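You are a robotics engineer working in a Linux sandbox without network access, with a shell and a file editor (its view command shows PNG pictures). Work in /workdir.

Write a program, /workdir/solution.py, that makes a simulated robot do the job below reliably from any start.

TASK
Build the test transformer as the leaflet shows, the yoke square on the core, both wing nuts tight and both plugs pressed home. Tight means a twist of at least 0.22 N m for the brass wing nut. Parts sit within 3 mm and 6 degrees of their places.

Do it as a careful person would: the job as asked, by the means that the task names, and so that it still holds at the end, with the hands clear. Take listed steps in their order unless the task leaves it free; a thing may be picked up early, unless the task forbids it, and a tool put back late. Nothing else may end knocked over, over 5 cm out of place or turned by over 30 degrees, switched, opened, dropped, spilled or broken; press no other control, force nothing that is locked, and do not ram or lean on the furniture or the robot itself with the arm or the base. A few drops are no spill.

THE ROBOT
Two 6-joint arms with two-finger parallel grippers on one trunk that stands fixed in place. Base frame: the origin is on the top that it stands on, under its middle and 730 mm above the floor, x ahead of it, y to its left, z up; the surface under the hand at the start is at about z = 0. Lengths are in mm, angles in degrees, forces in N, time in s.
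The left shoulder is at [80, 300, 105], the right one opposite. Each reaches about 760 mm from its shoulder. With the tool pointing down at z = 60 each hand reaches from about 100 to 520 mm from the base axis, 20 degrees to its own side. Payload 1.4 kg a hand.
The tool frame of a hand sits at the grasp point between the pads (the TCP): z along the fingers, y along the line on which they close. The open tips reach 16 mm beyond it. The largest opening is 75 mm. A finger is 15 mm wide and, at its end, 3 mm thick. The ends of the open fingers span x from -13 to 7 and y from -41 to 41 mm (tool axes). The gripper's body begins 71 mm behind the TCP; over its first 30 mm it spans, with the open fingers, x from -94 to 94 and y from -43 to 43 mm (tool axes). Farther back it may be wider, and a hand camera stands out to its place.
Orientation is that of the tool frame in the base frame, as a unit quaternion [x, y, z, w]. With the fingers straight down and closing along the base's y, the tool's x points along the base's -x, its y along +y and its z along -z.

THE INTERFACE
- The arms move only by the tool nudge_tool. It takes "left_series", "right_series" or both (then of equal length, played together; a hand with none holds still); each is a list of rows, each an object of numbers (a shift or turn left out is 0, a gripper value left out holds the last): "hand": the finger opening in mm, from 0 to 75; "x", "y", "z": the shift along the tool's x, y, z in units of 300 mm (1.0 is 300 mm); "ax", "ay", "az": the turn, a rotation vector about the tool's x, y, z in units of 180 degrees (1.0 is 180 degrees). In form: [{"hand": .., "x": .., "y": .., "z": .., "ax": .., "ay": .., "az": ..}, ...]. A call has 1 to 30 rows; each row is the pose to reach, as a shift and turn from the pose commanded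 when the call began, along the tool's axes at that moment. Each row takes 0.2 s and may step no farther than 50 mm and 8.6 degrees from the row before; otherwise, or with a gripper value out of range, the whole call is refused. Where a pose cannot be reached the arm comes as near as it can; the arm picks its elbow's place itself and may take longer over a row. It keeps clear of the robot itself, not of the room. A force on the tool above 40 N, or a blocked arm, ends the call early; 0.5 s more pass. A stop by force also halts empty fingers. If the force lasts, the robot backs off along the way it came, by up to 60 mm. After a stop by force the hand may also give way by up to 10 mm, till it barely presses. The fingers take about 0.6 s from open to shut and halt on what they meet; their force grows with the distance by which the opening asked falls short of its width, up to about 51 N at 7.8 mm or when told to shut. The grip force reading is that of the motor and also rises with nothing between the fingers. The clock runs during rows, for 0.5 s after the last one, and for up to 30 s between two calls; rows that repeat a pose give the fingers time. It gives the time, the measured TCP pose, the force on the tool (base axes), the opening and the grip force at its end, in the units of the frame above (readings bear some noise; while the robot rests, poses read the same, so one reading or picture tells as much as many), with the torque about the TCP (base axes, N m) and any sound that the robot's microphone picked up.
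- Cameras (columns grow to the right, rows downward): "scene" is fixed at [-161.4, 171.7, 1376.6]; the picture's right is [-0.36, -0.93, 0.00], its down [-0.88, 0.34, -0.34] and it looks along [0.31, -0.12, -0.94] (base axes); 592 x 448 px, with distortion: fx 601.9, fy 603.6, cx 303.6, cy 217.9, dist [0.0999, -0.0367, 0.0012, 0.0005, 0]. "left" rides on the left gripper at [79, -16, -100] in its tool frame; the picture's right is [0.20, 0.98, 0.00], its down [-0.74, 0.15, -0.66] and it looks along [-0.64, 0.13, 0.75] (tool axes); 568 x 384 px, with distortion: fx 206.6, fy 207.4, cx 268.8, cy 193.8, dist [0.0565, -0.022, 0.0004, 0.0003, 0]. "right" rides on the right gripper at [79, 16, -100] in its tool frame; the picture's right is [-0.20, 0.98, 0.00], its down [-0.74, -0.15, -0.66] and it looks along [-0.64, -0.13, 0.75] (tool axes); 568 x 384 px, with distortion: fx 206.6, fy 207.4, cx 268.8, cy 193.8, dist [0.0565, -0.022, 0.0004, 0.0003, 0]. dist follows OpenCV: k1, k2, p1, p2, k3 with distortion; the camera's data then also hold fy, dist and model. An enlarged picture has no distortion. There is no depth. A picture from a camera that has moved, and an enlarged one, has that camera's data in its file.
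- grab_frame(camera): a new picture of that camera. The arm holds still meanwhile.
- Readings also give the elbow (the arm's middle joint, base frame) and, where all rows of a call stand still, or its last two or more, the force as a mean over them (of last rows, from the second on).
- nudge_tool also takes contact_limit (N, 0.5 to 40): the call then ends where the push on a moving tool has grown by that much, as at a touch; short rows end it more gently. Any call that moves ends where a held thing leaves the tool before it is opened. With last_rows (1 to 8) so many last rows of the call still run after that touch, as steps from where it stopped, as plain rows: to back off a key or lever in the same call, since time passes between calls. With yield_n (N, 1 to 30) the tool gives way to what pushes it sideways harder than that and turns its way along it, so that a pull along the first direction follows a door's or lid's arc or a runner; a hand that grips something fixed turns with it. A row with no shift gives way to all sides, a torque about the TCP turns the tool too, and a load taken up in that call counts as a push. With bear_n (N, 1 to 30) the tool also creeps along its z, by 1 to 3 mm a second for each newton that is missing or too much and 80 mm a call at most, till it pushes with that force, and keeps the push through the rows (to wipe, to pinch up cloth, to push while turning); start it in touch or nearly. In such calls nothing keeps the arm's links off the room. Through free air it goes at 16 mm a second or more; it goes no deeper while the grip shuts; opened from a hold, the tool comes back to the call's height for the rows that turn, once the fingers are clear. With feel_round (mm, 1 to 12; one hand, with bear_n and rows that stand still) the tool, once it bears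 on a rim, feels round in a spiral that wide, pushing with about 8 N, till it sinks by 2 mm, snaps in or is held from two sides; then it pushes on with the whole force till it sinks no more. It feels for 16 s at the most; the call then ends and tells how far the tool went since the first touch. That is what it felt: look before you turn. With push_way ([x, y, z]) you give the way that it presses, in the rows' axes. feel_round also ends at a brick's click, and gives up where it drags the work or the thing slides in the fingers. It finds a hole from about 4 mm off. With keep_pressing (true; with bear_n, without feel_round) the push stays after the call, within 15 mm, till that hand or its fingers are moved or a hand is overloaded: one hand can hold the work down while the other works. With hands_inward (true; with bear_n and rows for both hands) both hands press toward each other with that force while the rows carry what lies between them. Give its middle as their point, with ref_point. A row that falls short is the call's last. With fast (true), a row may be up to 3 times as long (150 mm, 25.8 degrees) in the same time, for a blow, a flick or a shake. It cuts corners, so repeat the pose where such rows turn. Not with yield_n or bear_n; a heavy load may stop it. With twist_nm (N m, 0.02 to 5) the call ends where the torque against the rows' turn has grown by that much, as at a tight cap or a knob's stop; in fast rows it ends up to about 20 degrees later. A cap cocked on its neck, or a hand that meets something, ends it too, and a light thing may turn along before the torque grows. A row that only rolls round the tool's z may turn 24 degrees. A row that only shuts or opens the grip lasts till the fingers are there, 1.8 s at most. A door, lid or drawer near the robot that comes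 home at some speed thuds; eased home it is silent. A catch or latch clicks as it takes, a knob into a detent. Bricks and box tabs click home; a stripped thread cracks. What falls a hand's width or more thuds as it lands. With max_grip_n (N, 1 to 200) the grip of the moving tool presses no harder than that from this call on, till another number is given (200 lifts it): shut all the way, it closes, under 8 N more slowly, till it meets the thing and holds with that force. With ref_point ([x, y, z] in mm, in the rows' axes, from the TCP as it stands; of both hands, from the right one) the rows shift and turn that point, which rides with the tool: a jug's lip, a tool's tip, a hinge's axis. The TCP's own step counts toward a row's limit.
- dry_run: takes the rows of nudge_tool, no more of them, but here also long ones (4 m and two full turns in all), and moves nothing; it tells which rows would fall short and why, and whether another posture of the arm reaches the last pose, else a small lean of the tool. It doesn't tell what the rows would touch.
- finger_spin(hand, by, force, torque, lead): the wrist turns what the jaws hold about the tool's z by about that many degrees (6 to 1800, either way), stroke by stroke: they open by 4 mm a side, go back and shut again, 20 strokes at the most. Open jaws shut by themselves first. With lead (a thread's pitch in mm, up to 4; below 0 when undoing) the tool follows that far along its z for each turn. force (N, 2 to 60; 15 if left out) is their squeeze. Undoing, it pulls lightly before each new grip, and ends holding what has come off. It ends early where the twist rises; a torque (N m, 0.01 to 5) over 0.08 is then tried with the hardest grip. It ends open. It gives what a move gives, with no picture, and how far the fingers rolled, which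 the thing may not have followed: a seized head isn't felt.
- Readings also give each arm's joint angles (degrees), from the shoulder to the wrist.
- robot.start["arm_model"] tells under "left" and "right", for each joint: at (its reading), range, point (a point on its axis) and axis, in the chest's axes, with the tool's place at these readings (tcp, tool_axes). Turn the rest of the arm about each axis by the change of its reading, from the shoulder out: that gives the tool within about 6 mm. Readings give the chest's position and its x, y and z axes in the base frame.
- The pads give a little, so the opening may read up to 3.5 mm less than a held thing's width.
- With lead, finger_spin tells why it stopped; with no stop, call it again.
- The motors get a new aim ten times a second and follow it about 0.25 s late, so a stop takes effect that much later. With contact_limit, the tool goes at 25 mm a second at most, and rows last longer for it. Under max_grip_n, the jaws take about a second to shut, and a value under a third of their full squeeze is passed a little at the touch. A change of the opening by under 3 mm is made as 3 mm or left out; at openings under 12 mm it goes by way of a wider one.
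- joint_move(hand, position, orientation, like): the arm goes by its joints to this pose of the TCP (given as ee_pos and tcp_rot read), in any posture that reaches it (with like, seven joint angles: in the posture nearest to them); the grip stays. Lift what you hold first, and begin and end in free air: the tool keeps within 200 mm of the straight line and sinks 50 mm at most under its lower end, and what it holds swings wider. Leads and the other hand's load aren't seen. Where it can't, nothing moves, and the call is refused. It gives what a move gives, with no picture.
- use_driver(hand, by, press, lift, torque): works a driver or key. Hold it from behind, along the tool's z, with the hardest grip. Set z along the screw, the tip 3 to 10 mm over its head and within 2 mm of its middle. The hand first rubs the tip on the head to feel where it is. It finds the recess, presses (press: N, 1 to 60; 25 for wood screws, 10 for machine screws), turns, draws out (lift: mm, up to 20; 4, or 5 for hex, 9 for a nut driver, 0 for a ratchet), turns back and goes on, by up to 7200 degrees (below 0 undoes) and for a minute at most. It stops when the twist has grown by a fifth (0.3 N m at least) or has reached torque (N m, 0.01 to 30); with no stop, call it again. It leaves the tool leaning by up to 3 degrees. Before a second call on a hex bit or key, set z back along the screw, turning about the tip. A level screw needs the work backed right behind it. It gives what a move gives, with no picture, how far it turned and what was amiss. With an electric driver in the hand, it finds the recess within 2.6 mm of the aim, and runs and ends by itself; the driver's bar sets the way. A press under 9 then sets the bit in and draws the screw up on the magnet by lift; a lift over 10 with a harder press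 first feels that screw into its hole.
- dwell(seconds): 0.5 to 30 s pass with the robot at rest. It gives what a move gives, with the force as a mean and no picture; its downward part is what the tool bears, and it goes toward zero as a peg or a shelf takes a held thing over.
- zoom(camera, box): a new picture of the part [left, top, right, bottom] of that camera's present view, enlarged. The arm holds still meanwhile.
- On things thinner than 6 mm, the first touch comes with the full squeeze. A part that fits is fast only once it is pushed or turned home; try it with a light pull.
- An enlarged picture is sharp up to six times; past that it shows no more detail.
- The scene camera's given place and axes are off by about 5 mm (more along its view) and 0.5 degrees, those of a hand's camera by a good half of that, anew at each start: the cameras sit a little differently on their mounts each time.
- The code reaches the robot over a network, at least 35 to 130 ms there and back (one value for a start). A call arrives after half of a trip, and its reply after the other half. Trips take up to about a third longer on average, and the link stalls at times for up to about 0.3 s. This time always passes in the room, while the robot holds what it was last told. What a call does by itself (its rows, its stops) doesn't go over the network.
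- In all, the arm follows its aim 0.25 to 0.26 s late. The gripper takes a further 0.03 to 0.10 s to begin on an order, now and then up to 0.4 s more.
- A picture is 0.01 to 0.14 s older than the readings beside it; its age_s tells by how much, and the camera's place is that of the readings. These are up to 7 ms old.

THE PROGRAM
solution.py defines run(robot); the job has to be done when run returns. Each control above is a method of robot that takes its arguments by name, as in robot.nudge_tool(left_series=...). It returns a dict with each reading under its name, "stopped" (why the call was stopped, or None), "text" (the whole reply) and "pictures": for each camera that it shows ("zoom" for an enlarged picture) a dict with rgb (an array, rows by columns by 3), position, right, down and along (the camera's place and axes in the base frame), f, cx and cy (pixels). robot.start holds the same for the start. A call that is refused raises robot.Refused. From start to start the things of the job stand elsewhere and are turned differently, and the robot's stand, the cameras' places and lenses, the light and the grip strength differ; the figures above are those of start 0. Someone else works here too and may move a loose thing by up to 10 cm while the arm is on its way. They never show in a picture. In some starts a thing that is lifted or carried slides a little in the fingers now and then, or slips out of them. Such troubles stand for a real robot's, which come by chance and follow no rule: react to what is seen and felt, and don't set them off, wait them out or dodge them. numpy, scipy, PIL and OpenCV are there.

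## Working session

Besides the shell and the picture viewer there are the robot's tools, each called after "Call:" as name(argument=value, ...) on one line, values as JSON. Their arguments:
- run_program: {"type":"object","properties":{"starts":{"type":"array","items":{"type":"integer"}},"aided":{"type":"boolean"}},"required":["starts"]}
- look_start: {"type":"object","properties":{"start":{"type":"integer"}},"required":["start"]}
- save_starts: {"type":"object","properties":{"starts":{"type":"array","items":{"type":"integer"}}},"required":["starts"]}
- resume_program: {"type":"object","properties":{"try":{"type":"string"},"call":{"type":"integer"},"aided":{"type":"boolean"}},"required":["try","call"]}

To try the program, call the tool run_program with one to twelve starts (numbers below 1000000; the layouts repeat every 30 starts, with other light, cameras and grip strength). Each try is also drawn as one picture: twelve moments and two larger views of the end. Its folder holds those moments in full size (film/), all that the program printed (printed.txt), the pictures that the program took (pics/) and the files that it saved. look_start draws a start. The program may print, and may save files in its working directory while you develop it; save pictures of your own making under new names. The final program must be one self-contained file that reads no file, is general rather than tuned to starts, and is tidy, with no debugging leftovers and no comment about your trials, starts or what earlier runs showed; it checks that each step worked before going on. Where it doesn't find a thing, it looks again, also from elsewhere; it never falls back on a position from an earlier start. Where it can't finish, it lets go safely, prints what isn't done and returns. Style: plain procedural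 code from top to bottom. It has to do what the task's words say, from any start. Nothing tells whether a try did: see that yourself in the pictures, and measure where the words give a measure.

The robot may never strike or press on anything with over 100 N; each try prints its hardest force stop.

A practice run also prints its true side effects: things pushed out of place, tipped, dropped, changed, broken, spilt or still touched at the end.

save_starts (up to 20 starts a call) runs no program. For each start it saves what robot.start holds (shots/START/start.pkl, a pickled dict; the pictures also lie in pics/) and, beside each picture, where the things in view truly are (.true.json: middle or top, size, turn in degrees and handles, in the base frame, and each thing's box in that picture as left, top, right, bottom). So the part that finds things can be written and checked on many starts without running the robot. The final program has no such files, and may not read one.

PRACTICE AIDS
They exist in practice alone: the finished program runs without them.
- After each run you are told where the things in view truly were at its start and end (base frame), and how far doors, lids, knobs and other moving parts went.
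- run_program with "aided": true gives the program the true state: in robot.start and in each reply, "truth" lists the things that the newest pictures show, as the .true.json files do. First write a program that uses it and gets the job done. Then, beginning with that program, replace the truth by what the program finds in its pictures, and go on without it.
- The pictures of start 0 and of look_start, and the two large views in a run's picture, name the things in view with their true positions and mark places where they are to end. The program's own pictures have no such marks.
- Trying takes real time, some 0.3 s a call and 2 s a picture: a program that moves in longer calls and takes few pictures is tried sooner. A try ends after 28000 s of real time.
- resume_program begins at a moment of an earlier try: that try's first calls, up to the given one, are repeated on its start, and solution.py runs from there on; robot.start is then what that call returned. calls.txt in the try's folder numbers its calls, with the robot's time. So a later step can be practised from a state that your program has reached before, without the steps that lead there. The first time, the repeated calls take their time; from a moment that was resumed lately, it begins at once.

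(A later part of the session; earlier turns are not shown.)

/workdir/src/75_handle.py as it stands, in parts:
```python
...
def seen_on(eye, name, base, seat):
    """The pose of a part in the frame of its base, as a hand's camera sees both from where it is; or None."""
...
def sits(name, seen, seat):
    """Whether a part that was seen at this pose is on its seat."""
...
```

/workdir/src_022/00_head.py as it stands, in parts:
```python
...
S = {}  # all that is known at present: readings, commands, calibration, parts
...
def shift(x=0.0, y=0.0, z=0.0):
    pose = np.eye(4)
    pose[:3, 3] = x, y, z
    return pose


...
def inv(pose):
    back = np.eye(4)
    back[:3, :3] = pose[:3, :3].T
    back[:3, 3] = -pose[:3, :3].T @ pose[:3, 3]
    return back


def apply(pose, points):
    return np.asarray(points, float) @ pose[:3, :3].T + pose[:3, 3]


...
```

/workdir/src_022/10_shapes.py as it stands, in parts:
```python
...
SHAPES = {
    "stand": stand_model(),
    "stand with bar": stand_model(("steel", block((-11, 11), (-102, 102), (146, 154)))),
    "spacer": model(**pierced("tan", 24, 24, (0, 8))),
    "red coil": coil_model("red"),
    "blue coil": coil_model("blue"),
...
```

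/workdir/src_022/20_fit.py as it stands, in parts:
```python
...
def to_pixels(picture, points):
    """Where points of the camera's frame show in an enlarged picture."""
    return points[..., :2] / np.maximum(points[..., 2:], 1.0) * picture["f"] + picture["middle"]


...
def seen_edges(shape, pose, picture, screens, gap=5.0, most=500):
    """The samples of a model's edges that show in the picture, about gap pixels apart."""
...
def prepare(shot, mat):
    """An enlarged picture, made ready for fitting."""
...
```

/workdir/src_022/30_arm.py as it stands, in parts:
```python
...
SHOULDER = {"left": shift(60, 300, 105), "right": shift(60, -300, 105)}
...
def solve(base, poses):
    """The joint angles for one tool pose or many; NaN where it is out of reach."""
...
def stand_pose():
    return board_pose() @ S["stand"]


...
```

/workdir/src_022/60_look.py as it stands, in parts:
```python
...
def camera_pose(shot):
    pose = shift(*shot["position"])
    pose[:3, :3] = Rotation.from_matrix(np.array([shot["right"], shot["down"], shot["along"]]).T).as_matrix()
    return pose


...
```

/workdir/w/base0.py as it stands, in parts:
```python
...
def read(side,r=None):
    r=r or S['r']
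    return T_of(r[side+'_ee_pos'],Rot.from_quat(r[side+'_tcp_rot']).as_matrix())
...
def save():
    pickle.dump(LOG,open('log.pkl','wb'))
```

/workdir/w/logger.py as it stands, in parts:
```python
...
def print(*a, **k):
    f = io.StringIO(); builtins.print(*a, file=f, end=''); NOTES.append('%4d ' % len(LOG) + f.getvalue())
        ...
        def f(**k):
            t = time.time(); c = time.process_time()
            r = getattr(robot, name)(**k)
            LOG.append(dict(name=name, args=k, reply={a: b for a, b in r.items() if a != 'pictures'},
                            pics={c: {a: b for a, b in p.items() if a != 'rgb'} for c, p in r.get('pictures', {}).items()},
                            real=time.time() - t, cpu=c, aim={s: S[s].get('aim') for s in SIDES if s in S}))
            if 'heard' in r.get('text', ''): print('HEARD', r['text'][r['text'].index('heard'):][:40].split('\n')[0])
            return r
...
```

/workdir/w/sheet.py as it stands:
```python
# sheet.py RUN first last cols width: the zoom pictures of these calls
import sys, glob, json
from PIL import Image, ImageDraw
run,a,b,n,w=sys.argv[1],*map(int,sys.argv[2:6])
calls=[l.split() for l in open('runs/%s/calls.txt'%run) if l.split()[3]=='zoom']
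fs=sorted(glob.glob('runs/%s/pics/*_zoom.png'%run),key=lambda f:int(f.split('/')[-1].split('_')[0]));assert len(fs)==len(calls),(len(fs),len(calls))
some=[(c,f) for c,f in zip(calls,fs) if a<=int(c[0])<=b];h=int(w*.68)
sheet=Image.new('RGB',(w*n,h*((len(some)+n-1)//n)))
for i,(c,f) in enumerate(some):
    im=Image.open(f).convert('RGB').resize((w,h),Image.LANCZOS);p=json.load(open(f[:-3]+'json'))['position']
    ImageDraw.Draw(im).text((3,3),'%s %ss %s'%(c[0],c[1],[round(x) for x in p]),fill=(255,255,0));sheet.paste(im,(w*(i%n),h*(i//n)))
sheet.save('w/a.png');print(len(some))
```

```bash
cd /workdir; cat src/25_paint.py | sed -n 1,174p; cat w/poses.py; ls runs/027_start222 | tr '\n' ' '; ls runs/025_start222/pics | tail -30 | tr '\n' ' '
```

```text
# ---------------------------------------------------------------- finding things by their paints

# The ranges of log(red / green), log(blue / green) and log(brightness), each against the mat's.
PAINTS = {"red": ((0.6, 9), (-0.35, 0.1), (-9, 9)), "blue": ((-0.5, 0.25), (0.2, 0.9), (-9, 9)),
          "brass": ((0.2, 0.65), (-9, -0.22), (-9, 9)), "brown": ((0.38, 0.7), (-0.38, -0.13), (-0.7, 0.2)),
          "dark": ((0.18, 0.33), (-0.18, 0.02), (-9, -0.15)), "tan": ((0.3, 0.52), (-0.58, -0.25), (-0.7, 0.5)),
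          "yellow": ((0.22, 0.5), (-9, -0.6), (-0.4, 0.6)), "steel": ((0.15, 0.33), (-0.2, -0.05), (0.05, 9)),
          "slate": ((-0.03, 0.12), (0.07, 0.14), (-0.5, 0.3))}


def tints(image):
    logs = np.log(image[::2, ::2].astype(np.float32) + 6)
    return np.dstack([logs[..., 0] - logs[..., 1], logs[..., 2] - logs[..., 1], logs.max(-1)])


def mat_tint(tint, guess=(-0.27, 0.14, 5.1), within=(0.17, 0.15, 0.8)):
    """The mat's colour in a picture: that of the pixels which are near the guess."""
    mat = (np.abs(tint - guess) < within).all(-1)
    return np.median(tint[mat], axis=0) if mat.mean() > 0.03 else np.array(guess)


def paint_map(picture, paint):
    """How much each pixel of a picture, at half its size, looks like a paint."""
    if "tints" not in picture:
        tint = tints(picture["image"])
        picture["tints"] = tint - mat_tint(tint, picture["mat"], (0.09, 0.05, 0.6))
    if paint not in picture:
        low, high = np.array(PAINTS[paint]).T
        beyond = np.maximum(np.maximum(low - picture["tints"], picture["tints"] - high), 0) / (0.045, 0.045, 0.15)
        deep_shade = np.clip(-0.6 - picture["tints"][..., 2], 0, 0.6) * (paint == "dark")
        picture[paint] = np.maximum(np.exp(-0.5 * (beyond ** 2).sum(-1)), deep_shade)
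    return picture[paint]


def depth_map(picture, screens):
    """How far the nearest of the screens is from the camera, at a quarter of the picture's size."""
    height, width = picture["image"].shape[:2]
    pixels = np.stack(np.meshgrid(np.arange(0, width, 4), np.arange(0, height, 4)), -1)
    rays = np.c_[((pixels - picture["middle"]) / picture["f"]).reshape(-1, 2), np.ones(pixels.size // 2)]
    depths = [cast(rays, shape, pose, growth + 0.5)[0] for shape, pose, growth in screens]
    return np.min([np.full(len(rays), np.inf), *depths], axis=0).reshape(pixels.shape[:2])


def look_up(values, pixels, step):
    cells = np.clip(np.rint(pixels / step).astype(int), 0, np.array(values.shape[1::-1]) - 1)
    return values[cells[..., 1], cells[..., 0]]


def swatch(shape, pose, across=20):
    """Points that show on a model at this pose, with their paints, and points just around it, with none."""
    growth = 2 + 0.04 * np.ptp(shape["corners"], axis=0).min()
    corners = apply(pose, shape["corners"] + growth * np.sign(shape["corners"] - shape["corners"].mean(0)))
    middle, size, angle = cv2.minAreaRect((corners[:, :2] / np.maximum(corners[:, 2:], 20)).astype(np.float32))
    step = np.sqrt(size[0] * size[1]) / across
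    grid = np.stack(np.meshgrid(*[np.arange(step / 2, s, step) - s / 2 for s in size]), -1).reshape(-1, 2)
    rays = np.c_[grid @ turn("z", -angle)[:2, :2] + middle, np.ones(len(grid))]
    shares, solids = cast(rays, shape, pose)
    shares[solids < 0] = cast(rays[solids < 0], shape, pose, growth)[0]
    hit = np.isfinite(shares)
    return apply(inv(pose), rays[hit] * shares[hit, None]), np.array([*shape["paints"], ""])[solids[hit]]


def likeness(shape, poses, picture, depths, across=20):
    """For like poses of a model: how well its paints show in the picture, and how much of it is in view."""
    points, paints = swatch(shape, poses[0], across)
    points = points @ poses[:, :3, :3].transpose(0, 2, 1) + poses[:, None, :3, 3]
    pixels = to_pixels(picture, points)
    inside, nearest = in_picture(picture, pixels, 0), look_up(depths, pixels, 4)
    seen, total, weight = inside & (nearest > points[..., 2] - 2), 0.0, 1e-9
    for paint in PAINTS.keys() & set(paints):
        own = paints == paint
        share = seen[:, own] / np.sqrt(own.sum())
        total = total + (share * look_up(paint_map(picture, paint), pixels[:, own], 2)).sum(1)
        weight = weight + share.sum(1) + 0.05 * np.sqrt(own.sum())
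    rim = paints == ""
    free = (inside & np.isinf(nearest))[:, rim]
    spill = (free * look_up(paint_map(picture, shape["paints"][0]), pixels[:, rim], 2)).sum(1) / (free.sum(1) + 2)
    return total / weight - 0.6 * spill, seen[:, ~rim].sum(1) / max((~rim).sum(), 1)


def scatter(pose, sixes):
    poses = np.tile(EYE, (len(sixes), 1, 1))
    poses[:, :3, :3], poses[:, :3, 3] = Rotation.from_rotvec(np.radians(sixes[:, 3:])).as_matrix(), sixes[:, :3]
    return pose @ poses


def align_paints(shape, pose, picture, depths, doubt):
    """The pose, within the doubt, at which a model's paints show best."""
    random, stiffness = np.random.default_rng(1), np.linalg.inv(doubt)
    mean, width = np.zeros(6), 1.5 * doubt
    for _ in range(6):
        sixes = np.vstack([mean, random.multivariate_normal(mean, width, 300, method="eigh")])
        score = likeness(shape, scatter(pose, sixes), picture, depths, 28)[0]
        best = sixes[np.argsort(0.004 * ((sixes @ stiffness) * sixes).sum(1) - score)[:25]]
        mean, width = best.mean(0), 0.8 * np.cov(best.T) + 0.2 * width
    return pose @ from_six(mean)


def judge(fit, shape, picture, depths):
    """Adds to a fit how much of the model is in view, and its worth from 0 to 1."""
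    like, seen = likeness(shape, fit["pose"][None], picture, depths, 28)
    worth = (fit["met"] * np.clip(like[0] + 0.35, 0, 1) + 0.4 * max(like[0] - 0.65, 0)) * min(1, fit["count"] / 30)
    return dict(fit, seen=seen[0], like=like[0], worth=worth)


def match(shape, pose, picture, screens, doubt, good=0.75, depths=None):
    """Fits a model that is near this pose: by its edges, and unless that is good, by its paints first.

    A fit that could slide along the edges which it has met is also tried farther along them.
    """
    depths = depth_map(picture, screens) if depths is None else depths
    random, fits = np.random.default_rng(2), []

    def fit_from(first, prior, reaches=(8, 5, 3, 2)):
        return judge(refine(shape, first, [picture], screens, doubt, reaches, prior), shape, picture, depths)

    for attempt in range(7):
        if attempt == 1:
            aligned = align_paints(shape, pose, picture, depths, doubt)
        first = pose if attempt == 0 else aligned
        if attempt > 1:
            first = first @ from_six(0.35 * random.multivariate_normal(np.zeros(6), doubt, method="eigh"))
        fits.append(fit_from(first, pose) if attempt == 1 else fit_from(first, pose, (16, 11, 8, 5, 3, 2)))
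        if fits[-1]["worth"] > good + 0.1 - 0.03 * attempt:
            break
    best = max(fits, key=lambda fit: fit["worth"])
    if best["support"] > 0.45 or best["met"] < 0.45:
        return best
    slides = [shift(*pixels * best["slide"]) for pixels in (-47, -37, -27, -17, -8, 8, 17, 27, 37, 47)]
    fits = [fit_from(best["pose"] @ slide, pose @ slide) for slide in slides]
    return max([best] + [fit for fit in fits if fit["support"] > 0.45], key=lambda fit: fit["worth"] + 0.3 * fit["support"])


def blobs(picture, paint, size, camera, height, depths, area):
    """The places at this height, inside the area, where unexplained patches of a paint and of that size show."""
    rows, columns = depths.shape
    pixels = np.stack(np.meshgrid(np.arange(columns), np.arange(rows)), -1) * 4.0
    rays = np.dstack([(pixels - picture["middle"]) / picture["f"], np.ones(depths.shape)]) @ camera[:3, :3].T
    far = (height - camera[2, 3]) / np.minimum(rays[..., 2], -0.05)
    places = camera[:3, 3] + rays * far[..., None]
    inside = ((places[..., :2] > area[0]) & (places[..., :2] < area[1])).all(-1) & np.isinf(depths)
    if not inside.any():
        return []
    patch = cv2.resize(paint_map(picture, paint), (columns, rows), interpolation=cv2.INTER_AREA) * inside
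    sigma = 0.3 * size * picture["f"] / np.median(far[inside]) / 4
    strength = cv2.GaussianBlur(patch, (0, 0), sigma) - 0.6 * cv2.GaussianBlur(patch, (0, 0), 2.5 * sigma)
    peaks = (strength == cv2.dilate(strength, np.ones((2 * int(sigma) + 3,) * 2))) & (strength > 0.1)
    return places[peaks][np.argsort(-strength[peaks])][:5]


def planar_doubt(shape, pose, *deviations):
    """A doubt along the base's axes about a model's middle, in the model's own frame."""
    lever = carry(inv(pose) @ shift(*apply(pose, shape["corners"].mean(0))))
    return lever @ spread(*deviations) @ lever.T


def guesses(shape, ways, picture, camera, depths, area):
    """Where a model may lie in a picture, going by its paints: (score, pose, how far off it may be)."""
    middle, extent, back = shape["corners"].mean(0), np.ptp(shape["corners"], axis=0), inv(camera)
    size = 0.8 * np.sqrt(np.prod(np.sort(extent)[1:]))
    height = min(apply(ways[0][0], middle)[2] + 4, MAT + 29)  # the stand's paint is on its foot
    for place in blobs(picture, shape["paints"][0], size, camera, height, depths, area):
        for rest, turns in ways:
            rest = shift(*-apply(rest, middle)[:2]) @ rest
            steps = np.maximum(np.abs(rest[:2, :3]) @ extent, 30) * 0.09
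            grid = np.array([(0, 0)] + [(i, j) for i in range(-3, 4) for j in range(-3, 4)]) * steps
            for angle in turns:
                poses = scatter(shift(*place[:2]) @ turn("z", angle), np.c_[grid, np.zeros((len(grid), 4))]) @ rest
                like, seen = likeness(shape, back @ poses, picture, depths, 15)
                corners = shape["corners"] @ poses[:, :2, :3].transpose(0, 2, 1) + poses[:, None, :2, 3]
                score = like * np.minimum(seen + 0.15, 1) * ((corners > area[0]) & (corners < area[1])).all((1, 2))
                yield score.max(), poses[score.argmax()], steps.mean()


# poses.py RUN first last: tool poses and joints at the zooms
import sys,glob,json,numpy as np
exec(open('/workdir/final_025.py').read())
np.set_printoptions(precision=1,suppress=True,linewidth=170)
def mount(s):
    M=shift(79,-16*s,-100);M[:3,:3]=Rotation.from_matrix(np.array([[.2*s,.98,0],[-.74,.15*s,-.66],[-.64,.13*s,.75]]).T).as_matrix();return M
def zooms(run):
    calls=[l.split() for l in open('runs/%s/calls.txt'%run) if l.split()[3]=='zoom']
    fs=sorted(glob.glob('runs/%s/pics/*_zoom.json'%run),key=lambda f:int(f.split('/')[-1].split('_')[0]))
    return [(int(c[0]),f) for c,f in zip(calls,fs)]
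if __name__=='__main__':
  for c,f in zooms(sys.argv[1]):
    if int(sys.argv[2])<=c<=int(sys.argv[3]):
        C=camera_pose(json.load(open(f)))
        for side,s in(('left',1),('right',-1)):
            T=C@inv(mount(s));q=solve(SHOULDER[side],T)
            if np.isfinite(q).all() and (q>LOWEST-4).all() and (q<HIGHEST+4).all(): print(c,side,T[:3,3],'z',T[:3,2]*100,'q',q,'camgap %.0f'%camera_gaps(side,q[None])[0])
calls.txt film film.png log.pkl notes.txt pics printed.txt solution.py state_106.pkl state_115.pkl state_128.pkl state_137.pkl state_148.pkl state_157.pkl state_169.pkl state_180.pkl state_191.pkl state_205.pkl state_49.pkl state_59.pkl state_68.pkl state_76.pkl state_86.pkl state_95.pkl 211_zoom.json 211_zoom.png 213_zoom.json 213_zoom.png 216_zoom.json 216_zoom.png 217_zoom.json 217_zoom.png 219_zoom.json 219_zoom.png 221_zoom.json 221_zoom.png 226_zoom.json 226_zoom.png 230_zoom.json 230_zoom.png 232_zoom.json 232_zoom.png 235_zoom.json 235_zoom.png 238_zoom.json 238_zoom.png 240_zoom.json 240_zoom.png 243_zoom.json 243_zoom.png 246_zoom.json 246_zoom.png 250_zoom.json 250_zoom.png 
```

```bash
cd /workdir; cat src/65_find.py
```

```text
# ---------------------------------------------------------------- finding the stand and the parts

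# All things on the board, the large ones first, since they are then ruled out in the search for the small.
KINDS = {"stand": "stand", "red coil": "red coil", "blue coil": "blue coil", "plate": "plate", "bar": "bar",
         "plate rack": "plate rack", "bar rack": "bar rack", "yoke": "yoke", "holder": "holder",
         "left spacer": "spacer", "right spacer": "spacer", "lamp plug": "lamp plug",
         "bridging plug": "bridging plug", "left nut": "nut", "right nut": "nut"}
LOOSE = [name for name in KINDS if name not in ("stand", "plate rack", "bar rack", "holder")]
PERIODS = {"spacer": 90, "red coil": 360, "blue coil": 360}  # the turns after which parts look the same; else 180
SMALL = ("nut", "lamp plug", "bridging plug")
LONG = ("yoke", "bar")  # these hide their seats from the hand that holds them, so the other hand watches


def begin(robot):
    """Starts with no part found and no arm calibrated."""
    S.clear()
    S.update(robot=robot, errors=np.zeros(39), stand=EYE, sightings=[], headroom=180, snaps=0, done=[], left={}, right={})
    S["parts"] = {name: {"kind": kind, "shape": SHAPES[kind], "pose": None, "seat": None, "last": None,
                         "refuted": [], "bad grips": []} for name, kind in KINDS.items()}
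    note_readings(robot.start)
    for side in SIDES:
        arm, lens = S[side], robot.start["pictures"][side]
        mount = inv(arm["reading"]) @ camera_pose(lens)
        arm.update({"aim": arm["joints"], "opening": arm["width"], "holds": None, "grip": None, "lens": lens,
                    "droop": np.zeros(6), "adrift": False, "read mount": mount, "mount": mount,
                    "mat": mat_tint(tints(lens["rgb"]))})


def spot_stand(side, target):
    """Looks for the stand from high over the table. Till it shows, all that is as low counts as in the way."""
    stand, area = S["parts"]["stand"], np.array([(150, -330), (520, 330)])
    S.update({"errors": np.r_[np.zeros(36), area.mean(0), 0], "sightings": [],
              "error doubt": spread(*ARM_DOUBT, *ARM_DOUBT, 14, 14, 4)})
    stand.update(shape=ANYWHERE, pose=stand_pose(), seat=EYE)
    if not (park(other_side(side)) and go_and_see(side, target, (400, 360, 320), unit(np.array((4, 0, -9))))):
        return False
    stand["shape"] = SHAPES["stand"]
    picture = enlarge(side, apply(inv(camera_at(side)), block(*area.T, (0, 0))))
    depths = depth_map(picture, screens_for(picture, ["stand"]))
    ways = [(shift(0, 0, z), range(-30, 31, 10)) for z in (0, -20, 20)]
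    found = guesses(stand["shape"], ways, picture, camera_of(picture), depths, area)
    for _, pose, _ in sorted(found, key=lambda guess: -guess[0])[:3]:
        sight = (pose @ shift(0, 0, 40) - camera_of(picture))[:3, 3]
        S["errors"][36:] = *(pose[:3, 3] - sight / sight[2] * pose[2, 3])[:2], bearing(pose[:2, 0])
        stand["pose"] = stand_pose()
        note("spot", pose[:3, 3], S["errors"][36:])
        if see_stand(side, (-10, 0, 60), 150):
            return True
    return False


def find_fingertips(side):
    """Corrects the camera's place on the hand by the open fingertips."""
    arm = S[side]
    back, half = inv(arm["read mount"]), arm["width"] / 2
    pictures = [enlarge(side, apply(back, block((-10, 8), (y - 5, y + 5), (0, 20)))) for y in (-half, half)]
    doubt = carry(arm["read mount"]) @ spread(3, 3, 5, 0.1, 0.1, 0.1) @ carry(arm["read mount"]).T
    tips = tips_model(arm["width"])
    fits = [refine(tips, shift(x, y, z) @ back, pictures, [], doubt, (30, 22, 15, 10, 6, 4, 3), back)
            for x in (-3.5, 0, 3.5) for y in (-3, 0, 3) for z in (-8, 0, 8)]
    best = max(fits, key=lambda fit: fit["met"])
    print("tips", side, round(best["met"], 2), (best["pose"] @ inv(back))[:3, 3].round(1))
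    if best["met"] > 0.72:
        arm["mount"] = inv(best["pose"])
    return best["met"] > 0.72


def see_stand(side, about=(0, 0, 70), radius=130):
    """Looks at the stand from where the hand is, and calibrates by it. Tells whether it showed."""
    picture = enlarge(side, around(apply(inv(camera_at(side)) @ stand_pose(), about), radius))
    doubt = 2 * sight_doubt(side, picture["joints"], stand_pose())
    fit = match(S["parts"]["stand"]["shape"], inv(camera_of(picture)) @ stand_pose(), picture,
                screens_for(picture, ["stand"]), doubt, 0.7)
    note("stand", fit)
    if fit["met"] < 0.58 or fit["count"] < 40:
        return False
    doubt = np.linalg.inv(fit["information"] + 1e-3 * np.eye(6))
    S["sightings"].append((side, picture["joints"], fit["pose"] @ inv(S["stand"]), doubt, None))
    calibrate()
    return True


def follow_stand(side):
    """Looks whether the stand has been moved, with all that is on it, and notes that."""
    built = {name: part for name, part in S["parts"].items() if part["seat"] is not None}
    middle, shape = apply(stand_pose(), (-10, 0, 50)), built["stand"]["shape"]
    if not (park(other_side(side)) and go_and_see(side, middle, (300, 260, 230), unit(np.array((6, 0, -8))))):
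        return
    picture = enlarge(side, around(apply(inv(camera_at(side)), middle), 190))
    camera, screens, fits = camera_of(picture), screens_for(picture, built), []
    found = guesses(shape, [(EYE, range(-40, 41, 10))], picture, camera, depth_map(picture, screens), board_area(60))
    for _, pose, step in [(1, stand_pose(), 6), *sorted(found, key=lambda guess: -guess[0])[:4]]:
        for unsure in (step, 2):
            mounted = [(part["shape"], inv(camera) @ pose @ part["seat"], 0.7) for part in built.values()
                       if part["shape"] is not shape]
            fit = match(shape, inv(camera) @ pose, picture, screens + mounted,
                        planar_doubt(shape, pose, unsure, unsure, 2, 0.6, 0.6, unsure / 2), 0.7)
            pose = level(camera @ fit["pose"], 0)
        fits.append((fit["met"] * min(1, fit["count"] / 100), pose))
    met, pose = max(fits, key=lambda entry: entry[0])
    note("FOLLOW STAND", met, miss_of(pose, stand_pose()))
    if met > 0.65 and (np.array(apart(pose, stand_pose())) > (3.5, 1.5)).any():
        S["stand"] = inv(board_pose()) @ pose
        for part in built.values():
            part["pose"] = pose @ part["seat"]


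def calibrate_arm(side):
    """Shows the stand to a hand's camera from several sides."""
    inward, tips, count = (-1 if side == "left" else 1), False, 0
    for way in ((7, 0, -7), (4, 4 * inward, -8), (0, 7 * inward, -7), (6, 3 * inward, -6), (2, 0, -9)):
        if (count < 3 or not tips) and go_and_see(side, apply(stand_pose(), (-10, 0, 60)), (260, 230, 200), unit(np.array(way))):
            tips = tips or find_fingertips(side)
            count += see_stand(side, (-10, 0, 60), 150)
    return tips and count >= 2


def find_stand():
    """Raises the arms, finds the stand, and calibrates both arms by it. Tells whether that worked."""
    for side in SIDES:
        play(side, rows_along([S[side]["joints"], np.r_[S[side]["joints"][0], PARKED[side][1:]], PARKED[side]]))
    return any(spot_stand(side, (x, y, 30)) and all(calibrate_arm(arm) and park(arm) for arm in (side, other_side(side)))
               for side, x, y in (("left", 260, 0), ("right", 260, 0), ("left", 330, 110), ("right", 330, -110)))


def board_area(margin=0.0):
    return board_pose()[:2, 3] + np.array([(-150 - margin, -445 - margin), (185, 445 + margin)])


def over_mat(pose):
    low, high = board_area(-20)
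    return ((low < pose[:2, 3]) & (pose[:2, 3] < high)).all()


def overlaps(name, pose):
    """Whether a part at this pose would lie deep inside a thing that is known."""
    others = things_around("holder" if "plug" in name and pose[2, 2] > 0.7 else None)[1:]
    return gap(held_balls(S["parts"][name]["shape"], EYE), pose, others) < -4.5


def pins_show(shape, pose, picture, depths):
    """How much speaks for a plug's pins being where this pose has them; 0 unless they would show against the mat."""
    points = apply(pose, [(0, y, -z) for y in (-9.5, 9.5) for z in np.linspace(3, 14, 12)])
    points -= 2.2 * unit(points)
    pixels = to_pixels(picture, points)
    seen = in_picture(picture, pixels) & ~hidden(points, [(shape, pose, -0.2)]) & np.isinf(look_up(depths, pixels, 4))
    return np.mean(seen * (look_up(paint_map(picture, "brass"), pixels, 2) - 0.3))


def plausible(name, pose):
    """How much a part that seems to lie at this pose is to be believed, from 0 to 1."""
    part, holder = S["parts"][name], S["parts"]["holder"]["pose"]
    trust = 0.8 ** sum(norm(pose[:3, 3] - place) < 15 for place in part["refuted"])
    if "coil" in name and pose[2, 2] < 0.7:  # its far end may hide the sockets
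        trust *= 0.88
    if "plug" in name and pose[2, 2] > 0.7 and holder is not None:  # it only stands in the holder's holes
        trust *= np.interp(norm(apply(holder, [(0, 40, 16), (0, -40, 16)]) - pose[:3, 3]).min(), (5, 15), (1, 0.7))
    if name == "bridging plug" and not over_mat(pose):  # shade on the table has its paint
        trust *= 0.8
    return trust


def search(name, pictures, usual=True, starts=(), floor=MAT):
    """Looks for a part at these poses and all over the pictures, and notes where it lies if it is there."""
    part, found, tried, fits = S["parts"][name], [], [], []
    shape, small = part["shape"], part["kind"] in SMALL
    ways = rests(part["kind"])[:1 + small + (part["kind"] == "nut") if usual else None]
    ways, part["pose"] = [(shift(0, 0, floor - MAT) @ rest, turns) for rest, turns in ways], None
    area = board_area(55 if small or "coil" in name else 0 if usual else 25)
    for picture in pictures:
        screens = screens_for(picture, ["stand"] * (floor > MAT))
        view = picture, screens, depth_map(picture, screens)
        known = depth_map(picture, screens_for(picture, ["holder"])) if name == "bridging plug" and floor == MAT else view[2]
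        found += [(*guess, view) for guess in guesses(shape, ways, picture, camera_of(picture), known, area)]
    found.sort(key=lambda guess: -guess[0])
    for score, pose, step, (picture, screens, depths) in [(2, pose, 4.0, view) for pose in starts] + found:
        if len(tried) == 10 or score < max(0.35, 0.7 * found[0][0] if found else 0):
            break
        if any(seen is picture and apart(pose, other)[0] < 15 and apart(pose, other)[1] < 25 for seen, other in tried):
            continue
        tried.append((picture, pose))
        doubt = planar_doubt(shape, pose, step, step, 3, 1 + 5 * small, 1 + 5 * small, 7)
        both = [match(shape, inv(camera_of(picture)) @ pose, picture, screens, doubt, 0.8, depths)]
        if name == "bridging plug" and pose[2, 2] < 0.7:
            both.append(judge(dict(both[0], pose=both[0]["pose"] @ shift(0, 0, 26) @ turn("y", 180)), shape, picture, depths))
        for fit in both:
            pose, worth = camera_of(picture) @ fit["pose"], fit["worth"] * min(1, fit["seen"] + 0.15)
            if worth > 0.56 and (score == 2 or not overlaps(name, pose)):
                worth += 0.7 * pins_show(shape, fit["pose"], picture, depths) if "plug" in name else 0
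                fits.append((worth * plausible(name, pose), fit, picture))
    note("search " + name, max(fits, key=lambda entry: entry[0])[1] if fits else None)
    if fits:
        note_pose(name, *max(fits, key=lambda entry: entry[0])[1:])
    return bool(fits)


def note_pose(name, fit, picture):
    """Notes where a part was seen. One that lies level on the mat or its rack also calibrates the arm."""
    part, pose = S["parts"][name], camera_of(picture) @ fit["pose"]
    height = rests(part["kind"])[0][0][2, 3]
    sure = part["kind"] not in SMALL and fit["worth"] > 0.75 and fit["seen"] > 0.7
    if sure and abs(pose[2, 3] - height) < 5 and apart(pose, level(pose, height))[1] < 3:
        doubt = np.linalg.inv(fit["information"] + 1e-3 * np.eye(6)) + spread(0, 0, 0.5, 0.2, 0.2, 0)
        S["sightings"].append((picture["side"], picture["joints"], fit["pose"], doubt, height))
        calibrate()
    part["pose"] = pose = camera_of(picture) @ fit["pose"]
    if name + " rack" in S["parts"] and S["parts"][name + " rack"]["pose"] is None and abs(pose[2, 3] - MAT - 12) < 5:
        S["parts"][name + " rack"]["pose"] = level(pose, MAT)


def survey(side, places, distances=(290, 250, 215)):
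    """Pictures of these places on the board."""
    pictures = []
    for x, y in places:
        target = apply(board_pose(), (x, y, MAT))
        if go_and_see(side, target, distances):
            pictures.append(enlarge(side, apply(inv(camera_at(side)), target + block((-100, 100), (-125, 125), (0, 0)))))
    return pictures


def at_rest(kind, pose):
    """The pose in which a part would rest that was seen like this, or None if it is near none."""
    middle = SHAPES[kind]["corners"].mean(0)
    for rest, _ in rests(kind):
        spin = pose[:3, :3] @ rest[:3, :3].T
        near = turn("z", bearing((spin[0, 0] + spin[1, 1], spin[1, 0] - spin[0, 1]))) @ rest
        miss = apply(pose, middle) - apply(near, middle)
        if abs(miss[2]) < 4 and apart(pose, near)[1] < (11 if kind == "nut" else 6):
            return shift(*miss[:2]) @ near
    return None


def frame_part(side, shape, pose, margin):
    """An enlarged picture of a model at this pose."""
    corners = shape["corners"]
    return enlarge(side, apply(inv(camera_at(side)) @ pose, corners + margin * np.sign(corners - corners.mean(0))))


def see_part(side, name, unsure=4.0):
    """Looks at a loose part from where the hand is, and if unsure all round it. Tells whether it showed."""
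    part = S["parts"][name]
    shape, rest = part["shape"], at_rest(part["kind"], part["pose"])
    pose, tilt = (part["pose"], 5) if rest is None else (rest, 1)
    if unsure > 3 and part["kind"] in SMALL:
        return search(name, [frame_part(side, shape, pose, 12 + 2 * unsure)], False, [pose])
    picture = frame_part(side, shape, pose, 4 + 2 * unsure)
    doubt = planar_doubt(shape, pose, unsure, unsure, 3 if rest is None else 1.5, tilt, tilt, 1 + unsure)
    fit = match(shape, inv(camera_of(picture)) @ pose, picture, screens_for(picture, [name]), doubt, 0.8)
    note("see " + name, fit)
    if fit["worth"] > (0.72 if unsure > 3 else 0.56):
        note_pose(name, fit, picture)
        return True
    return unsure > 3 and search(name, [frame_part(side, shape, pose, 50)], False, [camera_of(picture) @ fit["pose"], pose])


def near_side(pose):
    return "left" if pose[1, 3] > stand_pose()[1, 3] else "right"


def over_stand(pose):
    return (np.abs(apply(inv(stand_pose()), pose[:3, 3])[:2]) < (60, 115)).all()


def look_round(usual=True, aside=0):
    """Pictures the whole board, and finds all that is loose on it anew."""
    pictures = []
    for side, s in zip(SIDES, (1, -1)):
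        park(other_side(side))
        places = ((-50, 130), (95, 130), (95, 270), (95, 390), (-50, 390), (-50, 270))
        pictures += survey(side, [(x - aside, s * (y - aside)) for x, y in places])
    park("right")
    loose = [name for name, part in S["parts"].items() if part["seat"] is None and "rack" not in name]
    for name in loose:
        S["parts"][name]["pose"] = None
    for name in loose:
        if not search(name, pictures) and not usual:
            search(name, pictures, False)


def grip_doubt(side, scale):
    """How a held part may have slid and swung between the pads."""
    lever = carry(inv(S[side]["grip"]) @ shift(0, 0, 8))
    return lever @ spread(scale, 0.7, scale, 1.0, 2 * scale, 1.0) @ lever.T


def note_grip(side, grip, slack=1.0):
    """Notes how a part was seen in the hand, but for what the pads would not let it do."""
    arm, pad = S[side], shift(0, 0, 8)
    most = np.array([99, slack, 99, 2.5 * slack, 180, 2.5 * slack])
    slip = np.clip(to_six(inv(pad) @ grip @ arm["taken at"] @ pad), -most, most)
    arm["grip"] = pad @ from_six(slip) @ inv(arm["taken at"] @ pad)


def see_held(side, unsure=2.0):
    """Looks how the part sits in the hand. Tells whether it is there."""
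    arm = S[side]
    shape, back = S["parts"][arm["holds"]]["shape"], inv(arm["mount"])
    picture = frame_part(side, shape, tool_at(side) @ arm["grip"], 4 + 2 * unsure)
    screens = [(hand_model(round(picture["width"])), back, 1.5)]
    for scale in (unsure, 3 * unsure):
        fit = match(shape, back @ arm["grip"], picture, screens, grip_doubt(side, scale), 0.75)
        note("held " + arm["holds"], fit)
        if fit["worth"] > 0.55 or (fit["met"] > 0.68 and fit["worth"] > 0.4):
            print("   moved in hand", to_six(shift(0, 0, -8) @ arm["mount"] @ fit["pose"] @ inv(arm["grip"]) @ shift(0, 0, 8)).round(1))
            note_grip(side, arm["mount"] @ fit["pose"])
            return True
    return False


def note(what, fit=None, *more):
    if isinstance(fit, dict): print("%6.1f %s met %.2f like %.2f seen %.2f n %d" % (S.get("time", 0), what, fit["met"], fit["like"], fit["seen"], fit["count"]))
    else: print("%6.1f" % S.get("time", 0), what, *([] if fit is None else [fit]), *more)
```

```bash
cd /workdir; python3 w/sheet.py 025_start222 183 216 4 480
```

```text
14
```

View /workdir/w/a.png

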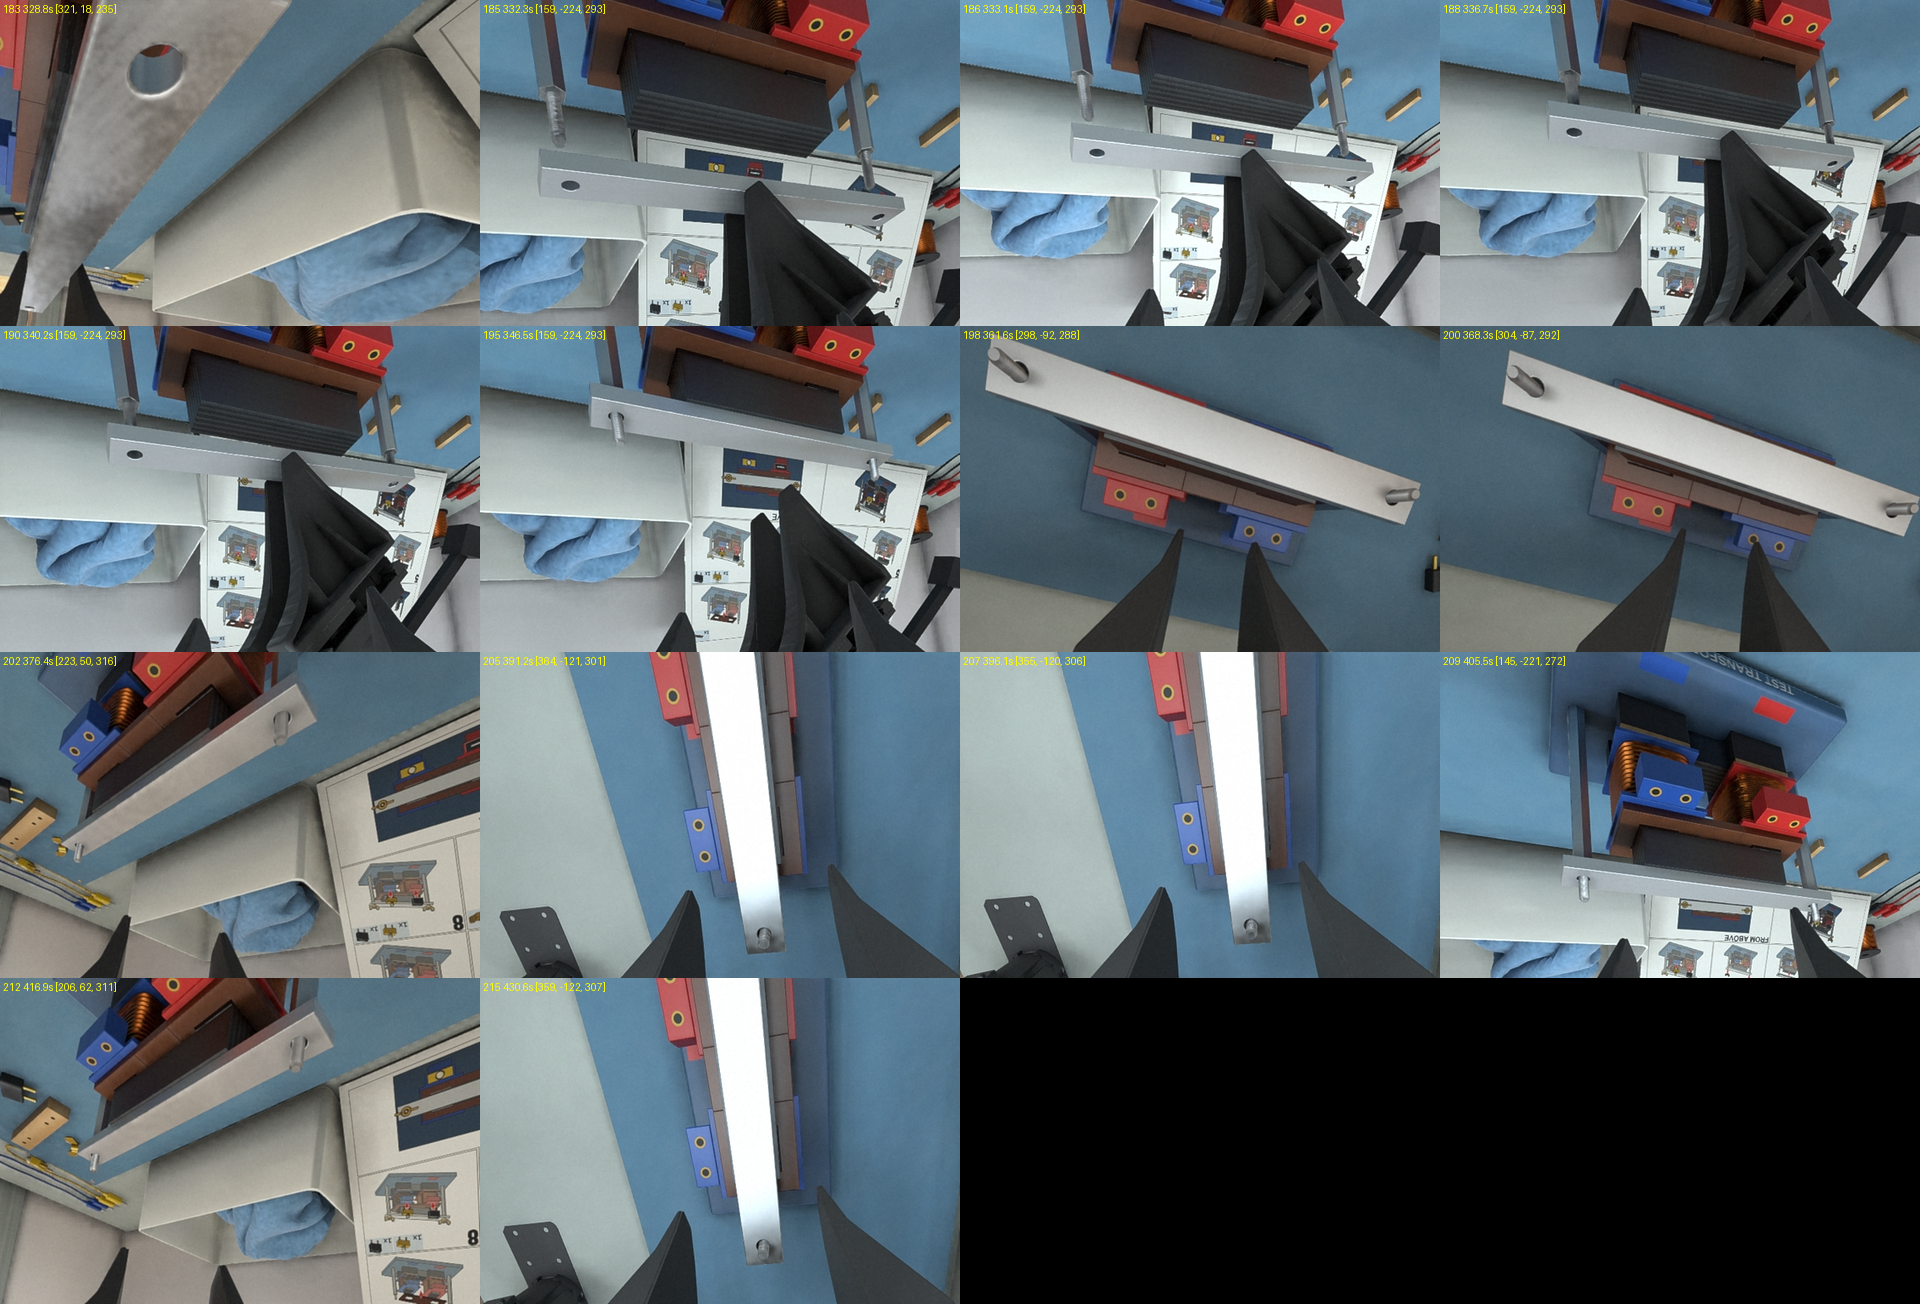

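```bash
cd /workdir; python3 w/poses.py 025_start222 183 216; cat w/show.py; cat runs/025_start222/pics/250_zoom.json | head -c 600
```

```text
183 left [ 338.6 -106.1  207. ] z [  1.3 -62.8 -77.9] q [-50.5  33.2 -43.   67.5 -22.9  32.1] camgap 164
185 right [ 271.7 -163.4  282.7] z [ 59.1  43.  -68.3] q [ 30.8 -27.7   7.7  63.2   3.8  -2.9] camgap 105
186 right [ 271.7 -163.4  282.7] z [ 59.1  43.  -68.3] q [ 30.8 -27.7   7.7  63.2   3.8  -2.9] camgap 105
188 right [ 271.8 -163.4  282.7] z [ 59.1  43.  -68.3] q [ 30.8 -27.7   7.7  63.2   3.8  -2.9] camgap 105
190 right [ 271.8 -163.4  282.7] z [ 59.   43.  -68.3] q [ 30.8 -27.7   7.7  63.2   3.8  -2.9] camgap 105
195 right [ 271.8 -163.3  282.6] z [ 59.   43.  -68.3] q [ 30.8 -27.7   7.7  63.2   3.8  -2.9] camgap 105
198 left [ 278.7 -119.8  164.5] z [ 48.   -0.9 -87.7] q [-76.7  36.8 -33.6  79.1  27.7  97.5] camgap 228
200 left [ 285.4 -115.1  167.5] z [ 48.2  -0.1 -87.6] q [-75.7  36.7 -34.1  79.6  27.9  97.4] camgap 227
202 left [309.4 -41.3 288.8] z [ 35.4 -53.1 -77. ] q [-52.9  16.9 -38.   71.6  -2.2  -1.1] camgap 131
205 right [ 348.5 -165.   181.4] z [ -4.6  31.5 -94.8] q [ 7.8  6.9 -0.4 83.7 18.6 93.7] camgap 248
207 right [ 339.8 -165.4  186.2] z [ -5.6  31.1 -94.9] q [ 8.   5.9 -0.4 85.3 18.4 92.7] camgap 244
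209 right [ 254.1 -163.1  235.6] z [ 46.8  34.  -81.6] q [ 34.7 -24.9  12.1  67.5   0.8  -0.2] camgap 83
212 left [291.3 -32.9 296.8] z [ 38.  -60.6 -69.8] q [-53.9   6.  -22.8  61.2  -2.9  -1.5] camgap 161
215 right [ 343.6 -166.5  187.8] z [ -4.9  31.3 -94.9] q [ 7.7  6.2 -1.2 85.3 18.4 93.3] camgap 246
import sys,glob,pickle
from PIL import Image,ImageDraw
cols=int(sys.argv[1]);ims=[]
for a in sys.argv[2:]:
    if not a.lstrip('-').isdigit():
        run='runs/'+a;L=pickle.load(open(run+'/log.pkl','rb'));fs=sorted(glob.glob(run+'/pics/*zoom.png'),key=lambda f:int(f.split('/')[-1].split('_')[0]));Z=[i+1 for i,e in enumerate(L) if e['name']=='zoom'];name=a;continue
    i=int(a);k=i if i<0 else next(k for k,z in enumerate(Z) if z>=i)
    w=1278//cols;h=w*384//568
    im=Image.open(fs[k]).convert('RGB').resize((w,h));ImageDraw.Draw(im).text((3,3),name+' '+str(Z[k]),fill=(255,0,255));ims.append(im)
S=Image.new('RGB',(w*cols,h*((len(ims)+cols-1)//cols)))
for k,im in enumerate(ims): S.paste(im,(k%cols*w,k//cols*h))
S.save('/workdir/w/a.png')
{"position": [359.0, -121.7, 307.2], "right": [0.9901, -0.1099, -0.0872], "down": [-0.0671, -0.9165, 0.3943], "along": [-0.1233, -0.3845, -0.9148], "f": 351.2, "cx": 323.1, "cy": 318.3, "age_s": 0.137}
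```

```bash
cd /workdir; cat > w/bar222.py <<'EOF'
import sys,pickle,json,glob
exec(''.join(open(f).read() for f in sorted(glob.glob('/workdir/src/*.py'))))
from PIL import Image
np.set_printoptions(precision=2,suppress=True,linewidth=170)
def snap(t): pass
st=pickle.load(open('runs/027_start222/state_205.pkl','rb'))
S.update(st)
for n,p in S['parts'].items(): p['shape']=SHAPES[p['kind']]
S['parts']['stand'].update(kind='stand',shape=SHAPES['stand'])
S['parts']['bar']=dict(kind='bar',shape=SHAPES['bar'],pose=stand_pose()@shift(0,0,146),seat=None,last=None,refuted=[])
run='025_start222'
calls=[l.split() for l in open('runs/%s/calls.txt'%run) if l.split()[3]=='zoom']
fs=sorted(glob.glob('runs/%s/pics/*_zoom.json'%run),key=lambda f:int(f.split('/')[-1].split('_')[0]))
Z={int(c[0]):f for c,f in zip(calls,fs)}
def load(c,side):
    shot=json.load(open(Z[c]));shot['rgb']=np.array(Image.open(Z[c][:-4]+'png').convert('RGB'))
    S[side]['joints']=solve(SHOULDER[side],camera_pose(shot)@inv(S[side]['read mount']))
    return dict(prepare(shot,S[side]['mat']),side=side,joints=S[side]['joints'],width=S[side]['width'],other=None)
def draw(pic,items,name):
    im=pic['image'].astype(np.uint8).copy();im=cv2.resize(im,None,fx=2,fy=2)
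    for shape,pose,col in items:
        e=seen_edges(shape,pose,pic,[],2.0,3000)
        for p in to_pixels(pic,apply(pose,e[:,:3]))*2+0.5: cv2.circle(im,tuple(int(v) for v in p),1,col,-1)
    Image.fromarray(im).save(name)
if __name__=='__main__':
  seat=shift(0,0,146)
  for c,side in ((195,'right'),(198,'left'),(200,'left'),(202,'left'),(205,'right'),(207,'right'),(209,'right'),(212,'left'),(215,'right')):
    pic=load(c,side)
    frame_part=lambda *a:pic
    S['parts']['bar']['pose']=stand_pose()@seat
    seen=seen_on(side,'bar','stand',seat)
    print(c,None if seen is None else sits('bar',seen,seat))
EOF
python3 w/bar222.py
```

```text
 372.8 pair bar met 0.81 like 0.46 seen 0.98 n 211
 372.8 pair stand met 0.74 like -0.06 seen 0.04 n 129
   sits? bar [ 0.13 -0.1   0.   -0.17 -0.37 -0.4 ]
195 True
 372.8 pair bar met 0.90 like 0.85 seen 0.97 n 303
 372.8 pair stand met 0.80 like 0.33 seen 0.23 n 147
   sits? bar [ 0.08  1.29  0.   -0.06  0.94 -0.49]
198 True
 372.8 pair bar met 0.89 like 0.87 seen 0.97 n 338
 372.8 pair stand met 0.82 like 0.18 seen 0.18 n 148
   sits? bar [-0.    0.98  0.   -0.21  2.69 -0.64]
200 True
 372.8 pair bar met 0.86 like 0.65 seen 0.97 n 221
 372.8 pair stand met 0.88 like 0.39 seen 0.06 n 94
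   sits? bar [ 0.48 -0.66  0.   -0.11  0.68 -0.5 ]
202 True
 372.8 pair bar met 0.99 like 0.85 seen 0.43 n 175
 372.8 pair stand met 0.82 like 0.29 seen 0.17 n 105
   sits? bar [ 0.43 -2.09  0.   -0.03 -0.25 -0.49]
205 True
 372.8 pair bar met 1.00 like 0.77 seen 0.42 n 148
 372.8 pair stand met 0.75 like 0.26 seen 0.15 n 109
   sits? bar [-0.03 -2.08  0.   -0.16 -0.34 -0.38]
207 True
 372.8 pair bar met 0.82 like 0.23 seen 0.94 n 177
 372.8 pair stand met 0.85 like 0.54 seen 0.57 n 285
   sits? bar [-0.17  0.04  0.    0.01 -0.22 -0.23]
209 True
 372.8 pair bar met 0.93 like 0.62 seen 0.97 n 196
 372.8 pair stand met 0.80 like 0.14 seen 0.05 n 97
   sits? bar [ 0.53 -1.12  0.    0.08  0.5  -0.45]
212 True
 372.8 pair bar met 0.98 like 0.71 seen 0.43 n 168
 372.8 pair stand met 0.85 like 0.28 seen 0.19 n 102
   sits? bar [ 0.39 -2.19  0.   -0.04 -0.35 -0.54]
215 True
```

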